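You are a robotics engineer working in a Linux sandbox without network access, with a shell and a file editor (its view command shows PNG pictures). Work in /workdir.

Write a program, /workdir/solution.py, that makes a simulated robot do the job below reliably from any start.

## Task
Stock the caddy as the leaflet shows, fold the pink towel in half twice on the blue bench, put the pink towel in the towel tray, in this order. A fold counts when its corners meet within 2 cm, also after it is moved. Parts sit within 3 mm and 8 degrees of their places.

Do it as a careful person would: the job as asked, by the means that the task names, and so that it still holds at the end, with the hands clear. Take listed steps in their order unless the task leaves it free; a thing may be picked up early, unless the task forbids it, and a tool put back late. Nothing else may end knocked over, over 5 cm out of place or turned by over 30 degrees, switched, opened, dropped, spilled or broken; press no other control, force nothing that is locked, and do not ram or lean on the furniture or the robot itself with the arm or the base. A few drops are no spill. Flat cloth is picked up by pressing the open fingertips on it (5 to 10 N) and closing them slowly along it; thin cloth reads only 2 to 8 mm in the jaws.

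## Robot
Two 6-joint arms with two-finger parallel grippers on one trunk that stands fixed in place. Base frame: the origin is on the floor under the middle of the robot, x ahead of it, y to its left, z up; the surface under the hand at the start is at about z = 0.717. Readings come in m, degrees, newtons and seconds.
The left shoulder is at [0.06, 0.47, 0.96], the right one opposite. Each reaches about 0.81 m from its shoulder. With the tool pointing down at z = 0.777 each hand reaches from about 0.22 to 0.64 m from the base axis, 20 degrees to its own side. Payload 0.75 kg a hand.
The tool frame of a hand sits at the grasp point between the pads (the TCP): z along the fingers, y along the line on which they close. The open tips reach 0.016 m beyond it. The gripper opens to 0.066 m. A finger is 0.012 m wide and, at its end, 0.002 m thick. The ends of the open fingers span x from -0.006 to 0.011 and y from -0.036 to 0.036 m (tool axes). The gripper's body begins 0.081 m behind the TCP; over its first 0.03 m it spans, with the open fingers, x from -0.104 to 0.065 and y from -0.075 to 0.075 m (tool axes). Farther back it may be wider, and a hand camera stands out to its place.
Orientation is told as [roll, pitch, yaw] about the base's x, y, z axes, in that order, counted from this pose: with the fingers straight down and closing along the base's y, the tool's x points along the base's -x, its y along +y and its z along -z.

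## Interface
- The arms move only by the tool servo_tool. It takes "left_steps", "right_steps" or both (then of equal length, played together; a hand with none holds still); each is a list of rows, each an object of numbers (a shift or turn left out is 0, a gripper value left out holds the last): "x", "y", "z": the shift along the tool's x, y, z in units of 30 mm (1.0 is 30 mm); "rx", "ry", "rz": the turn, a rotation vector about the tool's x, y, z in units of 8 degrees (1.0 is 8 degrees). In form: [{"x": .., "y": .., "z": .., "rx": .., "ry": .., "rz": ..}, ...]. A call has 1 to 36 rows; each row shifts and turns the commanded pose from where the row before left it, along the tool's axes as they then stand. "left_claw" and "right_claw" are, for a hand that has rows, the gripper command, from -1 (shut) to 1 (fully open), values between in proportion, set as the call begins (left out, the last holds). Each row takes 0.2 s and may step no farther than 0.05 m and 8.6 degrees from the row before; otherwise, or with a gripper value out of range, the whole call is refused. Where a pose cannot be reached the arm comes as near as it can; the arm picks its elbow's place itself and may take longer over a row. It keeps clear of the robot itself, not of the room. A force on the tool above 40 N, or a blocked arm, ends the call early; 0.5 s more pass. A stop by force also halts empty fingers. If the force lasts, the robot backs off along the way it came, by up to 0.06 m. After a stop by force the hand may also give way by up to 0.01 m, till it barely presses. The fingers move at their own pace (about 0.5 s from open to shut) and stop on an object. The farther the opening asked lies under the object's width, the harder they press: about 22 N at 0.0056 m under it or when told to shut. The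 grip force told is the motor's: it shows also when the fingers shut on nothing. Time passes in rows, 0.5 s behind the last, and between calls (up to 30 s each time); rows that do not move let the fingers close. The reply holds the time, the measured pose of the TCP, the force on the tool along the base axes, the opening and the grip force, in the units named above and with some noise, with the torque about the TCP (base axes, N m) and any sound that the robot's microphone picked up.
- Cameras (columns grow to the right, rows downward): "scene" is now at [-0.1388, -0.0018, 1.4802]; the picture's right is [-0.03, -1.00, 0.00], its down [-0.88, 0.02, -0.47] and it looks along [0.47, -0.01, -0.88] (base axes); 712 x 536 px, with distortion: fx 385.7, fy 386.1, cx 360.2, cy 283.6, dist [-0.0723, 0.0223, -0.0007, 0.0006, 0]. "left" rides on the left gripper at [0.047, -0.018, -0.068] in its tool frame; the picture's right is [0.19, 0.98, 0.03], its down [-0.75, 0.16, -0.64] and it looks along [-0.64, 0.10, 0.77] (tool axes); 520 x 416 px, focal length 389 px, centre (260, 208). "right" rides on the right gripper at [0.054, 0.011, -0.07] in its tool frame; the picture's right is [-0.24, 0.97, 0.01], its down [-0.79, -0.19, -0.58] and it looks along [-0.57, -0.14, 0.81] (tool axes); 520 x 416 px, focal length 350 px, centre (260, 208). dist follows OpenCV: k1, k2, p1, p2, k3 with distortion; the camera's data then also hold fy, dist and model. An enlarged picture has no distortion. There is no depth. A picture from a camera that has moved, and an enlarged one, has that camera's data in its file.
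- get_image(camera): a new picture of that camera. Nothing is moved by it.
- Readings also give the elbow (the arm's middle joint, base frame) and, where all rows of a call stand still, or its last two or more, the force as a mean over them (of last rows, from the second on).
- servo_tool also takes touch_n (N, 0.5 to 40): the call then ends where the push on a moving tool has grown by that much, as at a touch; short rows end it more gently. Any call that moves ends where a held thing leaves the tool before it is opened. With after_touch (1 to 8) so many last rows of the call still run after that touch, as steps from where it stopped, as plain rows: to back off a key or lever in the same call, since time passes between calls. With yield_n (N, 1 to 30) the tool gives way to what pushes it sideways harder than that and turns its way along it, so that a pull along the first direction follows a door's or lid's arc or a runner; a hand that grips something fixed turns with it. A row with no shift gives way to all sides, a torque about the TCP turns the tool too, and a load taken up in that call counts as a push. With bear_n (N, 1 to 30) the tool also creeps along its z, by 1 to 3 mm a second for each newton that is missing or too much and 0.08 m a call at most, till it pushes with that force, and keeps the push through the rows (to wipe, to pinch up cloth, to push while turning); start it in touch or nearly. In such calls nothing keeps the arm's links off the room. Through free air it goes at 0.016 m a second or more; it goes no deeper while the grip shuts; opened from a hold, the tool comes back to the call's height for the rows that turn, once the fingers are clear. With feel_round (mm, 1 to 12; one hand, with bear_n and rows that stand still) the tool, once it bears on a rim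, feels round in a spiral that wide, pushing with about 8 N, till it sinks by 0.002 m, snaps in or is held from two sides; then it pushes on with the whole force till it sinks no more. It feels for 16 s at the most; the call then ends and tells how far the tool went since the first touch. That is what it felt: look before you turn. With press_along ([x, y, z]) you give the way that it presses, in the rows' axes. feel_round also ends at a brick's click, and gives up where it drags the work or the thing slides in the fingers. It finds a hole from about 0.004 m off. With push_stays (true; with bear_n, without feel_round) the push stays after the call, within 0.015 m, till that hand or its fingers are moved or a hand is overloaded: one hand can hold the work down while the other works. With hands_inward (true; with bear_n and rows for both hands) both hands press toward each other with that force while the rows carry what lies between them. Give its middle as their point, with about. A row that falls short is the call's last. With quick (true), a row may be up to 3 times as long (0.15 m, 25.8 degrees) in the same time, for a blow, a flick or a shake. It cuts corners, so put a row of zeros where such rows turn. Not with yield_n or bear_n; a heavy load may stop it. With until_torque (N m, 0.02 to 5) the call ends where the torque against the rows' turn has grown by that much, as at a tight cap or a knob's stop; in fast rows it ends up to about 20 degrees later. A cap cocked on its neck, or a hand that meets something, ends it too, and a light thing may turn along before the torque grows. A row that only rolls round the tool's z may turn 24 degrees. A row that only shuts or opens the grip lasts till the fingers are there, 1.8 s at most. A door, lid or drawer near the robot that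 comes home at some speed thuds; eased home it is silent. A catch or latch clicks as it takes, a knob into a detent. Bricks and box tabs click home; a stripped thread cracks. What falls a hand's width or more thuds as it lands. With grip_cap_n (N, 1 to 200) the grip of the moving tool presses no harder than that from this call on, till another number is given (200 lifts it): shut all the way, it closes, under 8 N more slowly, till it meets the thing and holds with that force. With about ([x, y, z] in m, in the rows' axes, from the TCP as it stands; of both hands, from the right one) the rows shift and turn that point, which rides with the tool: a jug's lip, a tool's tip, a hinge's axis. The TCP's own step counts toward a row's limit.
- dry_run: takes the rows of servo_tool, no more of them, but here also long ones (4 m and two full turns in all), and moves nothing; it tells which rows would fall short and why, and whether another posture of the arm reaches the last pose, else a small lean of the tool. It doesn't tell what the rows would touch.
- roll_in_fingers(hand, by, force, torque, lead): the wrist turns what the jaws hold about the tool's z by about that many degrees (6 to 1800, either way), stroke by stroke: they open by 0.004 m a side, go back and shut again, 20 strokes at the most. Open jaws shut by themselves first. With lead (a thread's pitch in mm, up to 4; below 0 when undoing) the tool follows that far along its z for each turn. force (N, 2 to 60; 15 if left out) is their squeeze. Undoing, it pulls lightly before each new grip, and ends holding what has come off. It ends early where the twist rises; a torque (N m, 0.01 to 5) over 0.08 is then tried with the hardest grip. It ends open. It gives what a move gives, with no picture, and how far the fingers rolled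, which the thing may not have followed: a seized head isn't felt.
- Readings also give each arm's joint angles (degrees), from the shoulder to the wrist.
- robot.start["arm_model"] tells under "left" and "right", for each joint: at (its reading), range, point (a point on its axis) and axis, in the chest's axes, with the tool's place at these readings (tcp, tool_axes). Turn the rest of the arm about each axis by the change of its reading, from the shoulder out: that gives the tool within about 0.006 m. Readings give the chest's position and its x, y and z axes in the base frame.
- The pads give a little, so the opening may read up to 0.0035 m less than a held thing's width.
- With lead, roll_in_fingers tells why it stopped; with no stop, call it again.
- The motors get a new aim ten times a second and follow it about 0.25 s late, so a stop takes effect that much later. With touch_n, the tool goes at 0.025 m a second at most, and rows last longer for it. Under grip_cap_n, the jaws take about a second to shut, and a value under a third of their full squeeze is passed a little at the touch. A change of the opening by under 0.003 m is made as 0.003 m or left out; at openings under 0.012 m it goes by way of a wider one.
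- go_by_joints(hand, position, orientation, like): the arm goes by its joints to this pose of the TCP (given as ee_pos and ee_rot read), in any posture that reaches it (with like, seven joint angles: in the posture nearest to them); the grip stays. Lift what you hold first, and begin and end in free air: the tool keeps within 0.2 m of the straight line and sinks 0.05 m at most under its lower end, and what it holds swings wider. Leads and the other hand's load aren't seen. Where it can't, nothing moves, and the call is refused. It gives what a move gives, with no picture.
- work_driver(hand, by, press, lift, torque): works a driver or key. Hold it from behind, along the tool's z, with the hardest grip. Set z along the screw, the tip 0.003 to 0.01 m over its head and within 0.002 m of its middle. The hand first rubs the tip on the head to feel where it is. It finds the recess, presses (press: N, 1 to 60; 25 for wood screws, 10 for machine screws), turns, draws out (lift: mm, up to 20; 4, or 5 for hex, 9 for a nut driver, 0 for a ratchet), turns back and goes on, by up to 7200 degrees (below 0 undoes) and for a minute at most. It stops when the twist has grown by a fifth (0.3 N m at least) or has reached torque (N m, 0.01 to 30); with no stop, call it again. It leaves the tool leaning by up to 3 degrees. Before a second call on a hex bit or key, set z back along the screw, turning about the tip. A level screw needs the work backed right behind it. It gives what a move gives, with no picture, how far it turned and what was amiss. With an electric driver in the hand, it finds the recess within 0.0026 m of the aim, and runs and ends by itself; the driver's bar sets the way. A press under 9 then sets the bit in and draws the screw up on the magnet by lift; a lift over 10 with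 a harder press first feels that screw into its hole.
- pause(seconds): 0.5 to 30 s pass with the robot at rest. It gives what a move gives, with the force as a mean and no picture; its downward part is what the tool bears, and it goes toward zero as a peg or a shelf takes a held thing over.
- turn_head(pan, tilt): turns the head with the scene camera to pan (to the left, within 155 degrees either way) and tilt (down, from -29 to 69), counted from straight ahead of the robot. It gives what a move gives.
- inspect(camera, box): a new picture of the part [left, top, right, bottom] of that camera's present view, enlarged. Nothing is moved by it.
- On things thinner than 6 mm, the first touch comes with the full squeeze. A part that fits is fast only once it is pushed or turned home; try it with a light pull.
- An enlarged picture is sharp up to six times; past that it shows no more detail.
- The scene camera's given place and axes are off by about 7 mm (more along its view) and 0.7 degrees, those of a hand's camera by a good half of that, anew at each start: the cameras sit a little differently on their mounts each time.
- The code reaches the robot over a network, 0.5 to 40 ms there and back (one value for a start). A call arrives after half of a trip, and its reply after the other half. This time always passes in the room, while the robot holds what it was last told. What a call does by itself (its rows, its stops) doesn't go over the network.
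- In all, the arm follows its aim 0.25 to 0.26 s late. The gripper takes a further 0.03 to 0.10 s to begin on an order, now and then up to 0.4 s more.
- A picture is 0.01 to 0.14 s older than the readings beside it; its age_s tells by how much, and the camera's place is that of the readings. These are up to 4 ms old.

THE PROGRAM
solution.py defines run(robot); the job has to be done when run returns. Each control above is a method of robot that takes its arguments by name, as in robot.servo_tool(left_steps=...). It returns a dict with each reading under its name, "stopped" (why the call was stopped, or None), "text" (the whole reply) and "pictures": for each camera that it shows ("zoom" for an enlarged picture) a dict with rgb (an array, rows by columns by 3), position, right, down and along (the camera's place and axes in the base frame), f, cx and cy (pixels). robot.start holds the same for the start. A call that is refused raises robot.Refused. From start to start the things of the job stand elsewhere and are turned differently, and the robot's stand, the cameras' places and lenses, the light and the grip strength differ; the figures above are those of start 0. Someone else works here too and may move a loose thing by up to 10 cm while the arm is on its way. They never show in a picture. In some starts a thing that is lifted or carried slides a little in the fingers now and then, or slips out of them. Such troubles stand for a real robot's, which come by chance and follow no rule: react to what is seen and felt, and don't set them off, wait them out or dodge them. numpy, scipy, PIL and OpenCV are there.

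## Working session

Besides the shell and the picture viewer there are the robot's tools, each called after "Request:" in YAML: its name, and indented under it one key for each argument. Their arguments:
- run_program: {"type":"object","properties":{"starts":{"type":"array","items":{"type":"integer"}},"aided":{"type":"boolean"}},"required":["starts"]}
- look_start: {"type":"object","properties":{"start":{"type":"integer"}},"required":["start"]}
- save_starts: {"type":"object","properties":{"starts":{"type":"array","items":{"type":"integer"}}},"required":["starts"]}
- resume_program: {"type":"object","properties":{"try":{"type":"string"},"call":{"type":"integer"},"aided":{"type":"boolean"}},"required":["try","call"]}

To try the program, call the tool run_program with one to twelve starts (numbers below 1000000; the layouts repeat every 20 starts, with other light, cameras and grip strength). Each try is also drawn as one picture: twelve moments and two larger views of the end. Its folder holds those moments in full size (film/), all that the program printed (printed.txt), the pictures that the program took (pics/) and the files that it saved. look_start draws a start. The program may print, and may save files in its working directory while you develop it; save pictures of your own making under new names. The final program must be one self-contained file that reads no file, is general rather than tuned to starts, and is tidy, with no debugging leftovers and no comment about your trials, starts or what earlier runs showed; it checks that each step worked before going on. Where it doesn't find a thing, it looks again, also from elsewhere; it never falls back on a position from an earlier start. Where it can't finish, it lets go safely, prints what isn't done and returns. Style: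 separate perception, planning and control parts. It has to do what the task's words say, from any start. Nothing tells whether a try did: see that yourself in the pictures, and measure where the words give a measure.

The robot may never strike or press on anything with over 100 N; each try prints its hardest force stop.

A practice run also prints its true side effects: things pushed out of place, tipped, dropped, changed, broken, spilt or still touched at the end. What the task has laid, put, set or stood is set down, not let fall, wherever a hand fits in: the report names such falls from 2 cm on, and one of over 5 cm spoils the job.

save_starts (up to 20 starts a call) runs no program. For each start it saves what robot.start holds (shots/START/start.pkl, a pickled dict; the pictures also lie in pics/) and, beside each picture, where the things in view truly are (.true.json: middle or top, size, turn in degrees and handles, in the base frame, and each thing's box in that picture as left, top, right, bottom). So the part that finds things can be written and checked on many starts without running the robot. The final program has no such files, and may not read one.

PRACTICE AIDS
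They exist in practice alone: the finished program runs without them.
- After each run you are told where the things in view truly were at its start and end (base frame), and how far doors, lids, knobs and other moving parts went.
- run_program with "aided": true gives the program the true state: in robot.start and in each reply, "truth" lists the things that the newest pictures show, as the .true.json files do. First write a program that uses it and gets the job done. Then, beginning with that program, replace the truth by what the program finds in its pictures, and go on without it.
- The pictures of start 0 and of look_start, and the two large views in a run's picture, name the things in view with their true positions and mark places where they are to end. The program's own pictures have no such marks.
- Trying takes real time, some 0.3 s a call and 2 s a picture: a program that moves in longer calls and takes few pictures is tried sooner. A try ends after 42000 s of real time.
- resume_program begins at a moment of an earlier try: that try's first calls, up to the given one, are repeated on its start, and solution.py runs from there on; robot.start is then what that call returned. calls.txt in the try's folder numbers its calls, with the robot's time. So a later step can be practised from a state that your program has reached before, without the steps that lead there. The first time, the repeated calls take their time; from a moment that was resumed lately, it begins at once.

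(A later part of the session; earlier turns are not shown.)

```bash
cd /workdir && cat src/20_view.py src/22_calib.py src/26_towel.py
```

```text
# ======================================================================
# Perception: pictures
# ======================================================================

def told_camera(picture):
    axes = np.array([picture["right"], picture["down"], picture["along"]]).T
    return pose(picture["position"], Rotation.from_matrix(axes).as_matrix())


def sample(image, pixels):
    """Bilinear values of an image at a two-dimensional array of pixels; zero outside."""
    pixels = np.clip(pixels, -1e4, 1e4).astype(np.float32)
    return cv2.remap(image, pixels[..., 0], pixels[..., 1], cv2.INTER_LINEAR)


def to_hsv(rgb):
    return cv2.cvtColor(np.asarray(rgb, np.float32) / 255, cv2.COLOR_RGB2HSV)


def hue_match(hsv, hue, tolerance):
    return np.exp(-(wrap(hsv[..., 0] - hue, 360) / tolerance) ** 4)


def plane_grid(frame, half_x, half_y, cell):
    """Points of a level grid round a frame's origin; rows run along its x."""
    x, y = np.meshgrid(np.arange(-half_x, half_x + cell / 2, cell),
                       np.arange(-half_y, half_y + cell / 2, cell), indexing="ij")
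    return apply(frame, np.stack([x, y, 0 * x], -1))


def peaks(score, spacing, least, count):
    found = np.argwhere((score == ndimage.maximum_filter(score, spacing)) & (score > least))
    return [tuple(p) for p in found[np.argsort(-score[tuple(found.T)])[:count]]]


def summit(rows, columns):
    """Where, between its samples, each row has the peak that lies at the given column."""
    r, c = np.arange(len(rows)), np.clip(columns, 1, rows.shape[1] - 2)
    bend = np.minimum(rows[r, c - 1] - 2 * rows[r, c] + rows[r, c + 1], -1e-9)
    return c + np.clip(0.5 * (rows[r, c - 1] - rows[r, c + 1]) / bend, -1, 1)


def softened(misses, scale):
    """Residuals whose squares grow only slowly past the scale, so that outliers count little."""
    return np.sign(misses) * scale * np.sqrt(np.log1p((misses / scale) ** 2))


class View:
    """A picture of a hand's camera, placed by the present calibration of its arm."""

    def __init__(self, picture, body, joints, opening, balance):
        self.rgb = np.asarray(picture["rgb"], np.float32) * np.asarray(balance, np.float32)
        self.glare = cv2.GaussianBlur(np.asarray(picture["rgb"], np.float32), (0, 0), 1.0) > 246
        self.focal = picture["f"]
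        self.centre = np.array([picture["cx"], picture["cy"]]) - 0.5
        self.body, self.opening = body, opening
        self.joints = body.chain.solve(told_camera(picture) @ inverse(body.told_mount), joints)
        self.hsv = to_hsv(cv2.GaussianBlur(self.rgb, (0, 0), 0.7))
        self.place()

    def place(self):
        self.tool = self.body.tool(self.joints)
        self.camera = self.tool @ self.body.mount()
        self.clear = self._beside_fingers()

    def _beside_fingers(self):
        """One where the picture shows the room, zero where it shows the own fingers."""
        covered = np.zeros(self.rgb.shape[:2], np.uint8)
        for side in (-1, 1):
            self.paint(covered, apply(self.tool, finger_corners(self.opening, side)))
        clear = 1 - cv2.dilate(covered, np.ones((7, 7), np.uint8)).astype(np.float32)
        clear[[0, -1]], clear[:, [0, -1]] = 0, 0
        return clear

    def project(self, points, camera=None):
        local = apply(inverse(self.camera if camera is None else camera), points)
        return local[..., :2] / np.maximum(local[..., 2:], 1e-3) * self.focal + self.centre

    def on_level(self, pixels, height):
        """Where the rays of these pixels meet a level plane."""
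        local = (np.asarray(pixels, float) - self.centre) / self.focal
        rays = np.concatenate([local, np.ones_like(local[..., :1])], -1) @ self.camera[:3, :3].T
        eye = self.camera[:3, 3]
        return eye + rays * (height - eye[2]) / np.minimum(rays[..., 2:], -1e-3)

    def paint(self, mask, points, value=1):
        """Fills the outline of a convex solid into a mask."""
        pixels = np.round(np.clip(self.project(points), -2e4, 2e4)).astype(np.int32)
        cv2.fillConvexPoly(mask, cv2.convexHull(pixels), value)

    def beside(self, things):
        """One where neither the fingers nor these things are in the way."""
        free = self.clear.copy()
        for thing in things:
            self.paint(free, thing.hull(), 0)
        return free

    def across(self, points, tangents, camera=None):
        """The pixels of points on an edge, and the edge's normals in the picture."""
        pixels = self.project(points, camera)
        along = unit(self.project(points + 1e-4 * tangents, camera) - pixels)
        return pixels, along[:, ::-1] * [-1, 1]


# ======================================================================
# Perception: the caddy, and the arms' calibration
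# ======================================================================

@dataclass
class Caddy:
    frame: np.ndarray
    scale: float

    @property
    def top(self):
        return self.frame[2, 3]

    @property
    def board_height(self):
        return self.top - CADDY_SIZE[2] * self.scale

    def point(self, local):
        return apply(self.frame, np.asarray(local) * self.scale)

    def seat(self, hole):
        """The frame of a part that stands in this hole."""
        return pose(self.point([hole[1], hole[2], -HOLE_DEPTH]), self.frame[:3, :3])

    def part_in(self, hole):
        return Part(KINDS[hole[0]], self.scale, self.seat(hole), seated=True)


def ring_strength(hsv, colour):
    return hue_match(hsv, HUES[colour][0], 1.2 * HUES[colour][1]) * hsv[..., 1] * hsv[..., 2]


def ring_candidates(view, grid, cell, scale):
    """For each ring of the caddy, the likeliest places on a level grid, as complex numbers."""
    hsv = to_hsv(sample(view.rgb, view.project(grid)))
    steps = np.arange(-22, 23) * cell
    distance = np.hypot(*np.meshgrid(steps, steps))
    found = []
    for colour, _, _, radius in RINGS:
        band = np.exp(-((distance - radius * scale) / 0.003) ** 2)
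        hole = 1.0 * (distance < 0.7 * radius * scale)
        around = np.exp(-((distance - radius * scale - 0.007) / 0.002) ** 2)
        template = band / band.sum() - 0.7 * hole / hole.sum() - 0.4 * around / around.sum()
        score = cv2.filter2D(ring_strength(hsv, colour), -1, template)
        found.append([complex(*grid[p][:2]) for p in peaks(score, 9, 0.008, 5)])
    return found


def match_rings(candidates, scale):
    """The largest set of candidates that lie to each other as the caddy's rings do."""
    model = (RING_CENTRES[:, 0] + 1j * RING_CENTRES[:, 1]) * scale
    best, best_score = {}, 0.0
    for i, j in combinations(range(len(RINGS)), 2):
        for a, b in product(candidates[i], candidates[j]):
            factor = (a - b) / (model[i] - model[j])
            if not 0.75 < abs(factor) < 1.3:
                continue
            matched, score = {}, 0.0
            for n, places in enumerate(candidates):
                misses = [abs(a + factor * (model[n] - model[i]) - p) for p in places]
                if misses and min(misses) < 0.012:
                    matched[n] = places[int(np.argmin(misses))]
                    score += 1 - min(misses) / 0.024
            if score > best_score:
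                best, best_score = matched, score
    return best


def trace_rings(view, camera, scale, span):
    """Points on the rings (caddy frame), the pixels they show at, and the normals there.

    The camera is given in the caddy's frame; span is the search width in millimetres."""
    outward, steps = circle(40), np.arange(-span - 3, span + 3.01, 0.2)
    aisle = np.array([[[-0.006, y, 0.0] for y in np.linspace(-0.05, 0.05, 20)]]) * scale
    slate = unit(np.median(sample(view.rgb, view.project(aisle, camera))[0], 0) + 1)
    traced, r = [], np.arange(len(outward))
    for colour, x, y, radius in RINGS:
        points = ([x, y, 0.0] + radius * outward) * scale
        pixels, normals = view.across(points, np.cross(UP, outward), camera)
        per_mm = np.abs(((view.project(points + 1e-3 * outward, camera) - pixels) * normals).sum(1))
        per_mm = np.hypot(per_mm, BLUR_ALLOWANCE)
        lines = pixels[:, None] + (normals * per_mm[:, None])[:, None] * steps[:, None]
        rgb = sample(view.rgb, lines)
        strength = ring_strength(to_hsv(rgb), colour)
        strong = strength.max(1) >= 0.5 * strength.max()
        paint = np.median(rgb[r, strength.argmax(1)][strong], 0)
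        contrast = paint - (paint @ slate) * slate
        share = rgb @ (contrast / (contrast @ contrast + 1e-6))
        ridge = ndimage.gaussian_filter1d(share, 5, axis=1)
        at = ridge[:, 15:-15].argmax(1) + 15
        good = ((ridge[r, at] > 0.45) & (strength[r, at] > 0.06)
                & (np.abs(share[r, at - 14]) < 0.4) & (np.abs(share[r, at + 14]) < 0.4)
                & (rgb.max(2).min(1) > 0))
        offset = (steps[0] + 0.2 * summit(ridge, at)) * per_mm
        traced.append((points[good], (pixels + normals * offset[:, None])[good], normals[good]))
    return [np.concatenate(part) for part in zip(*traced)]


def find_caddy(view, height, scale=1.0):
    """The caddy as this one view places it, or None."""
    ahead = view.on_level(view.centre * [1.0, 0.7], height)
    matched = match_rings(ring_candidates(view, plane_grid(pose(ahead), 0.36, 0.36, 0.002),
                                          0.002, scale), scale)
    if len(matched) < 4:
        return None
    model = RING_CENTRES[list(matched)] * scale
    places = np.array(list(matched.values()))
    flat = model[:, 0] + 1j * model[:, 1]
    rotation = turn(UP * np.angle(np.vdot(flat - flat.mean(), places - places.mean())))
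    seen = np.stack([places.real, places.imag, np.full(len(places), height)], -1)
    camera = inverse(pose(seen.mean(0) - rotation @ model.mean(0), rotation)) @ view.camera
    pixels = view.project(seen)
    camera = camera @ twist(least_squares(
        lambda z: np.r_[(view.project(model, camera @ twist(z)) - pixels).ravel() / 2,
                        z[:3] / 0.03, z[3:] / 0.08], np.zeros(6), loss="soft_l1").x)
    for span in (6, 3, 2):
        points, pixels, normals = trace_rings(view, camera, scale, span)
        if len(points) < 70:
            return None
        fit = least_squares(
            lambda z: ((view.project(points, camera @ twist(z)) - pixels) * normals).sum(1),
            np.zeros(6), loss="cauchy", f_scale=0.5)
        camera = camera @ twist(fit.x)
    if np.sum(np.abs(fit.fun) < 0.4) < 110:
        return None
    return Caddy(view.camera @ inverse(camera), scale)


def board_balance(view, caddy):
    """The gains for red, green and blue that make the board before the caddy grey."""
    pixels = view.project(caddy.point(plane_grid(pose([-0.15, 0, -CADDY_SIZE[2]]), 0.08, 0.09, 0.005)))
    bare = sample(view.clear * (view.hsv[..., 1] < 0.3), pixels) > 0.99
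    return BOARD_GREY / np.median(sample(view.rgb, pixels)[bare], 0) if bare.sum() > 50 else 1.0


def levelled(caddy):
    return Caddy(pose(caddy.frame[:3, 3], turn(UP * bearing(caddy.frame[:3, 0]))), caddy.scale)


def trace_fingers(views):
    """Points on the open fingers' outline (tool frame), their pixels and the normals there.

    The fingers are what stays dark in all of these views."""
    view = views[0]
    light = np.sort([v.rgb.max(2) for v in views], 0)[-2:].mean(0)
    points, tangents = [], []
    for side, (a, b) in product((-1, 1), FINGER_OUTLINE):
        a, b = ((np.array(p) + [0, view.opening / 2, 0]) * [1, side, 1] for p in (a, b))
        points.append(a + np.linspace(0.12, 0.88, 14)[:, None] * (b - a))
        tangents.append(np.tile(side * unit(b - a), (14, 1)))
    points, tangents = np.concatenate(points), np.concatenate(tangents)
    change = np.zeros(6)
    for span in (45, 24, 12, 6, 3):
        pixels, normals = view.across(points, tangents, view.body.told_mount @ twist(change))
        steps = np.arange(-span, span + 0.01, 0.25)
        values = sample(light, pixels[:, None] + normals[:, None] * steps[:, None])
        if span > 6:
            values = np.minimum(values, 0.7 * np.percentile(light, 70))
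        rise = ndimage.gaussian_filter1d(values, 4, axis=1, order=1)
        rise[ndimage.minimum_filter1d(values, 25, axis=1) == 0] = 0
        good = rise.max(1) > 1.0
        pixels = pixels + normals * (steps[0] + 0.25 * summit(rise, rise.argmax(1)))[:, None]
        edges = points[good], pixels[good], normals[good]
        change = least_squares(
            lambda z: np.r_[finger_misfit(view, edges, view.body.told_mount @ twist(z)),
                            z / MOUNT_SPREAD * span / 6],
            change, loss="cauchy", f_scale=span / 6, x_scale=MOUNT_SPREAD).x
    return edges


def finger_misfit(view, edges, mount):
    points, pixels, normals = edges
    return ((view.project(points, mount) - pixels) * normals).sum(1)


def calibrate(body, views, sightings, landmarks, spread, further=lambda z: []):
    """Fits an arm's joint offsets and camera mount, together with the landmarks it saw.

    sightings: (view, landmark numbers, pixels, their uncertainty). landmarks(z) gives the
    landmarks' places for unknowns z, which are expected within spread of zero and should keep
    further(z) small. Returns z and a miss that few exceed, in units of the uncertainty."""
    edges = trace_fingers(views)
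    prior = np.r_[JOINT_SPREAD, MOUNT_SPREAD, spread]

    def misses(z):
        mount, places = body.mount(z[:12]), landmarks(z[12:])
        return np.concatenate([
            (view.project(places[which], body.tool(view.joints, z[:12]) @ mount) - pixels).ravel()
            / noise for view, which, pixels, noise in sightings])

    z = np.r_[body.errors, np.zeros(len(spread))]
    for loss in ("soft_l1", "cauchy"):
        z = least_squares(
            lambda z: np.r_[misses(z), finger_misfit(views[0], edges, body.mount(z[:12])) / 0.4,
                            further(z[12:]), z / prior], z, loss=loss, f_scale=3.0, x_scale=prior).x
    body.errors = z[:12]
    for view in views:
        view.place()
    return z[12:], float(np.percentile(np.abs(misses(z)), 85))


def calibrate_on_caddy(body, views, found, guess, parts=()):
    """Calibrates an arm on the caddy and on the parts that stand beside it on the board.

    found pairs views with the pixels of the rings' centres in them."""
    guess = levelled(guess)
    sightings = [(view, np.arange(len(RINGS)), pixels, 0.6) for view, pixels in found]
    for (number, part), view in product(enumerate(parts), views):
        seen = fit_part(part, [view], standing_freedom(part.kind), without(parts, part))
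        if seen.share > 0.6 and seen.agreeing > 40:
            sightings.append((view, [len(RINGS) + number], view.project(seen.part.heart), 0.4))

    def caddy_for(z):
        return Caddy(guess.frame @ pose(z[:3], turn(UP * z[3])), guess.scale * (1 + z[4]))

    def landmarks(z):
        caddy = caddy_for(z)
        hearts = [Part(part.kind, caddy.scale, pose([*(part.foot[:2] + by), caddy.board_height])).heart
                  for part, by in zip(parts, z[5:].reshape(-1, 2))]
        return np.vstack([caddy.point(RING_CENTRES), *hearts])

    z, miss = calibrate(body, views, sightings, landmarks,
                        [0.1, 0.1, 0.05, 0.3, 0.08] + [0.05, 0.05] * len(parts))
    return caddy_for(z), miss


# ======================================================================
# Perception: the towel and the tray
# ======================================================================

def pinkness(view):
    """From zero to one: how much each pixel looks like the towel; glare makes it paler."""
    hsv = view.hsv
    least = np.where(view.glare[..., 0], 0.05, 0.12)
    return (hue_match(hsv, 325, 48) * np.clip((hsv[..., 1] - least) / 0.08, 0, 1)
            * (hsv[..., 2] > 0.25) * ~view.glare[..., 1]).astype(np.float32)


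def tealness(view):
    hsv = view.hsv
    return hue_match(hsv, 180, 17) * np.clip((hsv[..., 1] - 0.4) / 0.1, 0, 1) * (hsv[..., 2] > 0.15)


def largest_patch(mask):
    labels, count = ndimage.label(mask)
    return labels == 1 + np.argmax(np.bincount(labels.ravel())[1:]) if count else mask


class Chart:
    """What several views show of one level, as seen from straight above."""
    CELL = 0.0015

    def __init__(self, views, height):
        self.views = views
        self.grid = plane_grid(pose([0.47, -0.05, height]), 0.36, 0.6, self.CELL)
        self.pixels = [view.project(self.grid) for view in views]
        self.weights = []
        for view, pixels in zip(views, self.pixels):
            rays = view.camera[:3, 3] - self.grid
            self.weights.append(sample(view.clear, pixels) * rays[..., 2] ** 2 / (rays ** 2).sum(-1) ** 2)

    def outline(self, likeness, near=None):
        """The largest patch of one look, anywhere or in the neighbourhood of a point; or None."""
        alike = sum(weight * sample(likeness(view), pixels)
                    for view, pixels, weight in zip(self.views, self.pixels, self.weights))
        known = sum(self.weights) > 0
        if near is not None:
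            known &= np.linalg.norm(self.grid - near, axis=-1) < 0.06
        mask = ndimage.binary_opening(known & (alike > 0.5 * sum(self.weights)))
        patch = ndimage.binary_fill_holes(largest_patch(mask))
        if patch.sum() < 150:
            return None
        return Outline(self.grid[patch],
                       self.grid[ndimage.binary_dilation(patch, iterations=3) & ~known & ~patch])


# The ways out of a rectangle to its corners: near left, near right, far right, far left.
DIAGONALS = np.array([[-1.0, 1, 0], [-1, -1, 0], [1, -1, 0], [1, 1, 0]])


class Outline:
    """A flat thing: the points that it covers, those beside it that no view showed, and the
    least rectangle round it, whose x points more or less ahead."""

    def __init__(self, points, unseen):
        self.points, self.unseen = points, unseen
        angle = np.radians(cv2.minAreaRect(np.float32(points[:, :2]))[2])
        self.yaw = wrap(angle, np.pi / 2)
        rotation = turn(UP * self.yaw)
        local = points @ rotation
        self.middle = rotation @ (local.max(0) + local.min(0)) / 2
        self.frame = pose(self.middle, rotation)
        self.ahead, self.left = rotation.T[:2]
        self.size = np.ptp(local, axis=0)[:2]
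        self.fullness = len(points) * Chart.CELL ** 2 / self.size.prod()
        self.outward = unit(DIAGONALS @ rotation.T)
        self.corners = points[np.argmax(points @ self.outward.T, 0)]

    def edge(self, start, way, band=0.012):
        """Where a line from this point, along this way, leaves the thing for good."""
        offsets = self.points - start
        reaches = np.sort(offsets[np.abs(offsets @ np.cross(UP, way)) < band] @ way)
        outermost = round(band / Chart.CELL)
        return start + way * (reaches[-outermost] if len(reaches) > 4 * outermost else np.nan)

    def shows(self, point):
        """Whether the outline is seen at this point, rather than cut off by a view's end."""
        return np.isfinite(point).all() and np.sum(np.linalg.norm(self.unseen - point, axis=1) < 0.008) < 12

    def distance_to(self, points):
        """How far points are beside the rectangle; negative inside it."""
        beyond = np.abs(apply(inverse(self.frame), points)[..., :2]) - self.size / 2
        return np.linalg.norm(np.maximum(beyond, 0), axis=-1) + np.minimum(beyond.max(-1), 0)


def bench_colour(view):
    """The bench's blue beside the towel, by which one camera's colours are matched to the other's."""
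    towel = largest_patch(pinkness(view) > 0.5)
    distance = ndimage.distance_transform_edt(~towel)
    bench = ((abs(distance - 25) < 15) & (hue_match(view.hsv, 215, 22) > 0.4)
             & (view.hsv[..., 1] > 0.2) & (view.hsv[..., 1] < 0.58) & (view.hsv[..., 2] > 0.3))
    return np.median(view.rgb[bench], 0) if bench.sum() > 300 else None


def corner_pixel(view, expected, outward):
    """Where a view shows this corner of the flat towel, or None."""
    pink = pinkness(view)
    contours = cv2.findContours(np.uint8(pink > 0.5), cv2.RETR_EXTERNAL, cv2.CHAIN_APPROX_NONE)[0]
    pixels = np.vstack([np.zeros((0, 2))] + [c[:, 0] for c in contours if cv2.contourArea(c) > 1200])
    offsets = view.on_level(pixels, expected[2]) - expected
    near = np.linalg.norm(offsets, axis=1) < 0.12
    if not near.any():
        return None
    pixel = pixels[near][np.argmax(offsets[near] @ outward)]
    around = view.project(view.on_level(pixel, expected[2]) + 0.012 * circle(48)[None])
    if sample(view.clear, around).min() < 0.99 or not 0.19 < sample(pink, around).mean() < 0.35:
        return None
    redness = cv2.GaussianBlur(np.maximum(view.rgb[..., 0] - view.rgb[..., 1], -25), (0, 0), 0.7)
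    return cv2.cornerSubPix(redness, np.float32([[pixel]]), (7, 7), (1, 1),
                            (cv2.TERM_CRITERIA_COUNT, 10, 0))[0, 0].astype(float)


def corner_sightings(views, cloth):
    return [(view, [number], pixel, 0.7) for view in views for number in range(4)
            if (pixel := corner_pixel(view, cloth.corners[number], cloth.outward[number])) is not None]


def calibrate_on_towel(body, views, other_views, cloth):
    """Calibrates an arm on the towel's corners, which the other, calibrated arm has seen too.

    That also tells the one thing that the other arm could not find alone: its first joint's offset.
    False if the corners were not seen well enough."""
    other = other_views[0].body
    axis = pose(other.chain.points[0])
    sightings, theirs = corner_sightings(views, cloth), corner_sightings(other_views, cloth)
    note("sightings", len(sightings), len(theirs))
    if len(sightings) < 6 or len(theirs) < 3:
        return False

    def swing(z):
        return axis @ pose(np.zeros(3), turn(other.chain.axes[0] * z[0])) @ inverse(axis)

    def corners(z):
        return cloth.corners + z[1:].reshape(4, 3)

    def their_misses(z):
        return np.ravel([(view.project(corners(z)[which]) - pixel) / (2 * noise)
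                         for view, which, pixel, noise in theirs])

    z, miss = calibrate(body, views, sightings, lambda z: apply(swing(z), corners(z)),
                        [JOINT_SPREAD[0]] + [0.01, 0.01, 0.002] * 4, their_misses)
    note("corners", miss, z[1:] * 1e3, np.abs(their_misses(z)).max())
    if miss > 2.5:
        body.errors = np.zeros(12)
        return False
    other.errors[0] += z[0]
    return True
```

```bash
cd /workdir && cat src/24_parts.py src/30_plan.py
```

```text
# ======================================================================
# Perception: the parts
# ======================================================================

@dataclass(eq=False)
class Part:
    """A part; its frame lies in the middle of its foot."""
    kind: Kind
    scale: float
    frame: np.ndarray
    seated: bool = False

    @property
    def foot(self):
        return self.frame[:3, 3]

    @property
    def height(self):
        return self.kind.profile[-1][0] * self.scale / 1000

    @property
    def heart(self):
        """The point on its axis that the edges seen from above fix best."""
        return apply(self.frame, UP * 0.75 * self.height)

    def width(self, hand):
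        """The part's width along a hand's closing line."""
        across = np.abs(hand[:3, 1] @ self.frame[:3, :2]).argmax()
        return 2 * (self.kind.radius + self.kind.core[across]) * self.scale / 1000

    def at(self, frame):
        return replace(self, frame=frame)

    def hoops(self):
        """Points round the part at each height of its profile, in its own frame."""
        core, outward = cross_section(self.kind.core)
        return np.array([core + radius * outward + height * UP
                         for height, radius, _ in self.kind.profile]) * self.scale / 1000

    def hull(self):
        return apply(self.frame, self.hoops()).reshape(-1, 3)

    def distance_to(self, points):
        """How far points are from the part's bounding prism; negative inside it."""
        local = apply(inverse(self.frame), points) * 1000 / self.scale
        beside = np.linalg.norm(np.maximum(np.abs(local[..., :2]) - self.kind.core, 0), axis=-1)
        half = self.kind.profile[-1][0] / 2
        beyond = np.abs(local[..., 2] - half) - half
        return np.maximum(beside - self.kind.radius, beyond) * self.scale / 1000


@dataclass
class Fit:
    """A part as fitted to pictures: how many edge points were sought and how many agree."""
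    part: Part
    agreeing: int
    sought: int

    @property
    def share(self):
        return self.agreeing / (self.sought + 15)


def without(things, thing):
    return [other for other in things if other is not thing]


@lru_cache(None)
def cross_section(half_sides):
    """Points round a core rectangle, or a core point, and the way outward from each."""
    if not any(half_sides):
        return np.zeros((60, 3)), circle(60)
    corners = np.array([[1, -1, 0], [1, 1, 0], [-1, 1, 0], [-1, -1, 0]]) * [*half_sides, 0]
    core, angles = [], []
    for side in range(4):
        end = corners[(side + 1) % 4]
        core += [*np.linspace(corners[side], end, 8 if side % 2 else 14), end, end, end]
        angles += [side] * (8 if side % 2 else 14) + [side + 0.25, side + 0.5, side + 0.75]
    return np.array(core), np.array([heading(a * np.pi / 2) for a in angles])


@lru_cache(None)
def paint_axis(colour):
    """The direction in RGB along which a colour stands out."""
    if colour == "white":
        return unit(np.ones(3))
    pure = cv2.cvtColor(np.float32([[[HUES[colour][0], 1, 1]]]), cv2.COLOR_HSV2RGB)[0, 0]
    return unit(pure - pure.mean())


def likeness(hsv, colour):
    """From zero to one: how much a pixel looks like a part of this colour."""
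    if colour == "white":
        return np.clip((0.3 - hsv[..., 1]) / 0.1, 0, 1) * np.clip(hsv[..., 2] / 0.15 - 1, 0, 1)
    least = 0.4 if colour == "blue" else 0.2
    return (hue_match(hsv, HUES[colour][0], 1.2 * HUES[colour][1])
            * np.clip((hsv[..., 1] - least) / 0.2, 0, 1) * (hsv[..., 2] > 0.08))


def expected_edges(part, view):
    """Points and tangents (part frame) where the part's colour would end, seen from this view."""
    hoops = part.hoops()
    outward = cross_section(part.kind.core)[1]
    around = np.cross(UP, outward)
    eye = apply(inverse(part.frame), view.camera[:3, 3])
    normals = [-UP + 0 * outward, *np.cross(around, np.diff(hoops, axis=0)), UP + 0 * outward]
    faces = [((eye - hoop) * normal).sum(1) > 0 for hoop, normal in zip([*hoops, hoops[-1]], normals)]
    shows = [look for _, _, look in part.kind.profile] + [PAINT]
    painted = [face & (look == PAINT) for face, look in zip(faces, shows)]
    points, tangents = [], []
    for level, hoop in enumerate(hoops):
        ends = painted[level] != painted[level + 1]
        points.append(hoop[ends])
        tangents.append(around[ends])
        if level and shows[level] == PAINT:
            for n in np.flatnonzero(faces[level] != np.roll(faces[level], 1)):
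                rise = hoop[n] - hoops[level - 1, n]
                count = int(rise[2] / 0.0025)
                points.append(hoop[n] - rise * (np.arange(count)[:, None] + 0.5) / max(count, 1))
                tangents.append(np.tile(unit(rise), (count, 1)))
    return np.concatenate(points), np.concatenate(tangents)


def sketch(part, view, others):
    """What each pixel should show: the part's paint, something else, or nothing certain."""
    drawing = np.full(view.clear.shape, LABEL, np.uint8)
    hoops = apply(part.frame, part.hoops())
    eye = view.camera[:3, 3]
    levels = sorted(range(1, len(hoops)),
                    key=lambda n: -np.linalg.norm(hoops[n - 1:n + 1].mean((0, 1)) - eye))
    nearer = [o for o in others if flat_distance(o.foot, eye) < flat_distance(part.foot, eye)]
    for other in others:
        view.paint(drawing, other.hull(), GLASS)
    if part.seated:
        core, outward = cross_section(part.kind.core)
        ring = (core + (part.kind.radius + 6) * outward) / 1000 + UP * HOLE_DEPTH
        view.paint(drawing, apply(part.frame, ring * part.scale), GLASS)
    for level in levels:
        view.paint(drawing, hoops[level - 1:level + 1].reshape(-1, 3), part.kind.profile[level][2])
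    for other in nearer:
        view.paint(drawing, other.hull(), GLASS)
    drawing[view.clear == 0] = GLASS
    return drawing


def pick(image, pixels):
    """The nearest pixels of an image; outside it, those of its border."""
    u, v = np.moveaxis(np.round(np.clip(pixels, 0, np.subtract(image.shape[1::-1], 1))), -1, 0)
    return image[v.astype(int), u.astype(int)]


def visible_edges(part, view, others):
    """The expected edges that nothing hides, with normals that point away from the paint."""
    points, tangents = expected_edges(part, view)
    pixels, normals = view.across(apply(part.frame, points), tangents @ part.frame[:3, :3].T)
    drawing = sketch(part, view, others)
    behind, ahead = pick(drawing, pixels - 3 * normals), pick(drawing, pixels + 3 * normals)
    normals = np.where((ahead == PAINT)[:, None], -normals, normals)
    seen = (behind + ahead == PAINT + LABEL) & (points[:, 2] >= part.seated * HOLE_DEPTH * part.scale)
    edges = [(points[seen], pixels[seen], normals[seen])]
    if part.kind.bore:
        points = circle(60) * part.kind.bore * part.scale / 1000 + UP * part.height
        pixels, normals = view.across(apply(part.frame, points),
                                      np.cross(circle(60), UP) @ part.frame[:3, :3].T)
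        seen = (pick(drawing, pixels + 3 * normals) == PAINT) & (pick(drawing, pixels) == PAINT)
        edges.append((points[seen], pixels[seen], normals[seen]))
    return [np.concatenate(column) for column in zip(*edges)]


def trace_part(part, view, others, span):
    """Edge points (part frame) found within span metres, their pixels and normals, and how
    many were looked for."""
    points, pixels, normals = visible_edges(part, view, others)
    if not len(points):
        return points, pixels, normals, 0
    reach = 1.5 + span * view.focal / np.linalg.norm(part.foot - view.camera[:3, 3])
    steps = np.arange(-reach - 6, reach + 3, 0.5)
    rgb = sample(view.rgb, pixels[:, None] + normals[:, None] * steps[:, None])
    slope = -ndimage.gaussian_filter1d(rgb, 2, axis=1, order=1)
    fading = slope @ paint_axis(part.kind.colour)
    change = np.linalg.norm(slope, axis=2) + 1e-6
    strength = np.hypot(fading, 0.6 * change) * np.clip(0.3 + 5 * fading / change, 0, 1)
    alike = likeness(to_hsv(rgb), part.kind.colour)
    inside = np.roll(ndimage.maximum_filter1d(alike, 11, axis=1), 7, axis=1)
    at = (strength * inside * np.exp(-0.5 * (steps / reach) ** 2))[:, 12:-6].argmax(1) + 12
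    rows = np.arange(len(at))
    good = ((strength[rows, at] > 1.0) & (inside[rows, at] > 0.3)
            & (strength[rows, at] >= np.maximum(strength[rows, at - 2], strength[rows, at + 2])))
    pixels = pixels + normals * (steps[0] + 0.5 * summit(strength, at))[:, None]
    return points[good], pixels[good], normals[good], len(points)


def fit_part(part, views, freedom, others=(), spans=(0.005, 0.002, 0.001)):
    """Moves a part (freedom: the likely shift and turn along its own axes) onto its edges."""
    freedom, start, z = np.asarray(freedom, float), part.frame, np.zeros(6)
    middle = pose(UP * part.height * 0.75)

    def frame_for(z):
        return start @ middle @ twist(z * freedom) @ inverse(middle)

    for span in spans:
        traces = [trace_part(part, view, others, span) for view in views]

        def misses(z):
            return np.concatenate([
                ((view.project(apply(frame_for(z), points)) - pixels) * normals).sum(1)
                / (0.3 + 0.15 * span * view.focal / np.linalg.norm(start[:3, 3] - view.camera[:3, 3]))
                for view, (points, pixels, normals, _) in zip(views, traces)])

        z = least_squares(lambda z: np.r_[softened(misses(z), 1.5), 3 * z], z, xtol=1e-3, ftol=1e-4).x
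        part = part.at(frame_for(z))
    return Fit(part, int(np.sum(np.abs(misses(z)) < 2.5)), sum(trace[3] for trace in traces))


def standing_freedom(kind):
    return [0.01, 0.01, 0.001, 0, 0, 0.3 if any(kind.core) else 0]


def fit_held_part(held, view, others):
    """Where a part sits in the fingers now (tool frame); it may have slid or swung in them."""
    freedom = [0.004, 0.004, 0.004, 0.06, 0.06, 0.05 * any(held.kind.core)]
    fits = []
    for ahead, down, swing in product((0, 0.006, -0.006), (0, 0.008), (0, 0.2, -0.2)):
        slid = pose(TIP + [ahead, 0, down], turn([0, swing, 0])) @ pose(-TIP)
        fits.append(fit_part(held.at(view.tool @ slid @ held.frame), [view], freedom, others,
                             (0.004, 0.002, 0.001, 0.001)))
        if fits[-1].share > 0.6:
            break
    best = max(fits, key=lambda fit: fit.share + 0.05 * (fit is fits[0]))
    return replace(best, part=held.at(inverse(view.tool) @ best.part.frame))


def track_caddy(view, caddy, seated, others):
    """The caddy, moved a little onto the rings in this view; None if it is no longer there."""
    free = cv2.erode(view.beside([*seated, *others]), np.ones((15, 15), np.uint8))
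    rings = np.array([[x, y, 0] + radius * circle(40) for _, x, y, radius in RINGS])
    sought = np.sum(sample(free, view.project(caddy.point(rings))) > 0.99)
    points, pixels, normals = trace_rings(view, inverse(caddy.frame) @ view.camera, caddy.scale, 4)
    seen = pick(free, pixels) > 0

    def frame_for(z):
        return caddy.frame @ pose([0.002 * z[0], 0.002 * z[1], 0], turn(UP * 0.003 * z[2]))

    def misses(z):
        return ((view.project(apply(frame_for(z), points)) - pixels) * normals).sum(1)[seen]

    z = least_squares(lambda z: np.r_[softened(misses(z), 1.5), 4 * z], np.zeros(3)).x
    on_rings = np.sum(np.abs(misses(z)) < 2)
    fits = [fit_part(part, [view], [0.002, 0.002, 0, 0, 0, 0], [*without(seated, part), *others], (0.002,))
            for part in seated]
    agreeing, sought = on_rings + sum(f.agreeing for f in fits), sought + sum(f.sought for f in fits)
    note("caddy", on_rings, agreeing, sought, z * [2, 2, .17])
    if agreeing < 0.35 * (sought - 20):
        return None
    return Caddy(frame_for(z), caddy.scale) if on_rings >= 30 else caddy


def round_top_candidates(kind, scale, views, grid, cell):
    """Frames of the likeliest upright places of a round part; the grid lies at its top's height."""
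    pixels = [view.project(grid) for view in views]
    weights = sum(sample(view.clear, p) for view, p in zip(views, pixels))
    alike = sum(sample(likeness(view.hsv, kind.colour) * view.hsv[..., 1] * view.clear, p)
                for view, p in zip(views, pixels)) / np.maximum(weights, 1.5)
    radius = kind.profile[-2][1] * scale / 1000
    steps = np.arange(-20, 21) * cell
    distance = np.hypot(*np.meshgrid(steps, steps))
    disc, around = 1.0 * (distance < radius), 1.0 * (abs(distance - radius - 0.005) < 0.004)
    score = cv2.filter2D(alike ** 2, -1, disc / disc.sum() - around / around.sum())
    return [pose(grid[p]) for p in peaks(score, 9, 0.01, kind.count + 2)]


def white_top_candidates(kind, scale, views, grid, cell, others):
    """The same for the white box, whose top is lighter than what lies on each of its sides."""
    layers = []
    for view in views:
        pixels = view.project(grid)
        light = np.log(sample(view.rgb.min(2), pixels) + 20)
        layers.append(np.ma.masked_where(sample(view.beside(others), pixels) < 0.99, light))
    light = np.ma.stack(layers).min(0)
    known = np.float32(~np.ma.getmaskarray(light))
    light = np.float32(light.filled(0))
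    half = (np.array(kind.core) + kind.profile[-1][1]) * scale / 1000
    steps = np.arange(-16, 17) * cell
    offsets = np.stack([*np.meshgrid(steps, steps, indexing="ij"), np.zeros((33, 33))], -1)

    def mean(area):
        cover = cv2.filter2D(known, -1, area / area.sum())
        return np.where(cover > 0.3, cv2.filter2D(light, -1, area / area.sum()) / (cover + 1e-6), np.nan)

    angles, scores = np.radians(np.arange(0, 180, 10)), []
    for angle in angles:
        local = (offsets @ turn(UP * angle))[..., :2]
        within = np.abs(local) < half
        sides = [mean(within[..., 1 - axis] & (abs(sign * local[..., axis] - half[axis] - 0.005) < 0.003))
                 for axis, sign in product((0, 1), (-1, 1))]
        ends = [mean(within.all(-1) & (sign * local[..., 1] > 0)) for sign in (-1, 1)]
        steps_up = np.clip(np.minimum(*ends) - np.array(sides), -0.1, 0.25)
        scores.append(np.nan_to_num(steps_up).mean(0) + np.nan_to_num(np.fmin.reduce(steps_up)))
    best = np.argmax(scores, 0)
    return [pose(grid[p], turn(UP * angles[best[p]])) for p in peaks(np.max(scores, 0), 9, 0.02, 4)]


def find_parts(views, caddy, wanted, known=()):
    """The wanted kinds of parts (a kind may be listed twice) that stand on the board."""
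    parts, cell = [], 0.002
    for kind in sorted(set(wanted), key=lambda k: (k.colour == "white", -k.profile[-1][0])):
        height = kind.profile[-1][0] * caddy.scale / 1000
        centre = caddy.frame @ pose([-0.16, 0.0, caddy.board_height + height - caddy.top])
        grid = plane_grid(pose(centre[:3, 3]), 0.26, 0.26, cell)
        others = [*known, *parts]
        if kind.colour == "white":
            tops = white_top_candidates(kind, caddy.scale, views, grid, cell, others)
        else:
            tops = round_top_candidates(kind, caddy.scale, views, grid, cell)
        fits = [fit_part(Part(kind, caddy.scale, shifted(top, -UP * height)), views,
                         standing_freedom(kind), others) for top in tops]
        missing = wanted.count(kind)
        note('  cand', kind.name, [(f.agreeing, f.sought) for f in fits])
        for fit in sorted(fits, key=lambda fit: -fit.share):
            if (missing and fit.share > 0.5 and fit.agreeing > 70
                    and all(flat_distance(fit.part.foot, o.foot) > 0.018 for o in [*known, *parts])):
                parts.append(fit.part)
                missing -= 1
    return parts


# ======================================================================
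# Planning: where to look from
# ======================================================================

def viewpoint(body, target, distance, yaw, lean, roll=0.0):
    """The hand pose (angles in degrees) whose camera sees the target between the fingertips."""
    rotation = hand_rotation(*np.radians([yaw, lean])) @ turn([np.radians(roll), 0.0, 0.0])
    eye = body.mount()[:3, 3]
    return pose(target - rotation @ (eye + distance * unit(TIP - eye)), rotation)


def within_reach(body, T):
    """The pose, or the nearest to it on the way to an easy one that the arm does reach."""
    shoulder = body.chain.shoulder
    outward = bearing(T[:3, 3] - shoulder)
    easy = pose([*(shoulder + 0.35 * heading(outward))[:2], min(T[2, 3], shoulder[2] + 0.05)],
                hand_rotation(outward))
    for share in np.linspace(0, 1, 21):
        if body.reaches(between(T, easy, share), 0.03):
            return between(T, easy, share)
    return easy


def drawn_back(T):
    """A pose from which the camera has in view what lies under the fingers at this one."""
    return shifted(T, -0.035 * heading(yaw_of(T)))


def parking_pose(body):
    """High beside the own shoulder, clear of the work and of the other arm."""
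    shoulder = body.chain.shoulder
    return pose(shoulder + [0.25, 0.06 * np.sign(shoulder[1]), 0.06], hand_rotation(0.0))


# ======================================================================
# Planning: how to take a part and how to set it in
# ======================================================================

# The gap between a finger and the part before the grip and after it.
TAKING_PLAY, RELEASE_PLAY = 0.006, 0.003
AMPLE_ROOM = 0.012


@dataclass
class Grasp:
    """The hand's yaw where it takes a part and where it sets it in, and its lean at both."""
    take_yaw: float
    set_yaw: float
    lean: float
    merit: float


def hand_points(body, opening):
    """Points on the fingers' edges and round the camera, in the tool frame."""
    points = []
    for side in (-1, 1):
        sections = finger_corners(opening, side).reshape(-1, 2, 2, 3)
        across = np.linspace(sections[:, 0], sections[:, 1], 5, axis=1)
        points += [np.linspace(a, b, n) for a, b, n in zip(across, across[1:], (14, 5, 4))]
    box = np.array(list(product((-0.023, 0, 0.023), (-0.023, 0, 0.023), (-0.025, 0.004))))
    return np.concatenate([p.reshape(-1, 3) for p in points] + [apply(body.mount(), box)])


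def hand_on(part, yaw, lean):
    """The hand's pose with its fingertips on a part's sides."""
    rotation = hand_rotation(yaw, lean)
    point = apply(part.frame, UP * part.kind.grip_height * part.scale / 1000)
    return pose(point - rotation @ TIP, rotation)


def opening_for(part, hand, play):
    return min(part.width(hand) + 2 * play, FULL_OPENING)


def best_yaw(body, part, lean, quarter, play, others):
    """The merit and yaw of the reachable grip that leaves most room to the other parts.

    A box is gripped across one of its two axes, which quarter names."""
    natural = bearing(part.foot - body.chain.shoulder)
    yaws = natural + np.radians(np.arange(-110, 111, 10))
    if any(part.kind.core):
        yaws = bearing(part.frame[:3, quarter]) + np.pi * np.arange(-2, 3)
        yaws = yaws[np.abs(yaws - natural) < np.radians(125)]
    hands = [hand_on(part, yaw, lean) for yaw in yaws]
    points = hand_points(body, opening_for(part, hands[0], play))
    points = np.array([apply(hand, points) for hand in hands])
    room = np.full(len(yaws), AMPLE_ROOM)
    for other in others:
        if flat_distance(other.foot, part.foot) < 0.16:
            room = np.minimum(room, other.distance_to(points).min(1))
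    merits = room - 0.002 * np.abs(yaws - natural)
    for n in np.argsort(-merits):
        if body.reaches(hands[n]):
            return merits[n], yaws[n]
    return -1.0, natural


def plan_grasp(body, part, seat, others):
    grasps = []
    for lean, quarter in product(np.radians([0, 8, 16, 26]), range(1 + any(part.kind.core))):
        take, take_yaw = best_yaw(body, part, lean, quarter, TAKING_PLAY, others)
        put, set_yaw = best_yaw(body, part.at(seat), lean, quarter, RELEASE_PLAY, others)
        merit = 0.8 * min(take, put) + 0.2 * max(take, put) - 0.008 * lean
        grasps.append(Grasp(take_yaw, set_yaw, lean, merit))
    return max(grasps, key=lambda grasp: grasp.merit)


def plan_step(body, caddy, holes, loose, seated):
    """Of one step of the leaflet, the part and hole to do first: (merit, part, hole)."""
    choices = [(-np.inf if holes else AMPLE_ROOM, None, None)]
    for hole, part in product(holes, loose):
        if part.kind.colour == hole[0]:
            rest, seat = without(loose, part), caddy.seat(hole)
            now = plan_grasp(body, part, seat, rest + seated).merit
            later = plan_step(body, caddy, without(holes, hole), rest, seated + [part.at(seat)])[0]
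            choices.append((min(now, max(later, -1.0)) + 0.01 * now, part, hole))
    return max(choices, key=lambda choice: choice[0])
```

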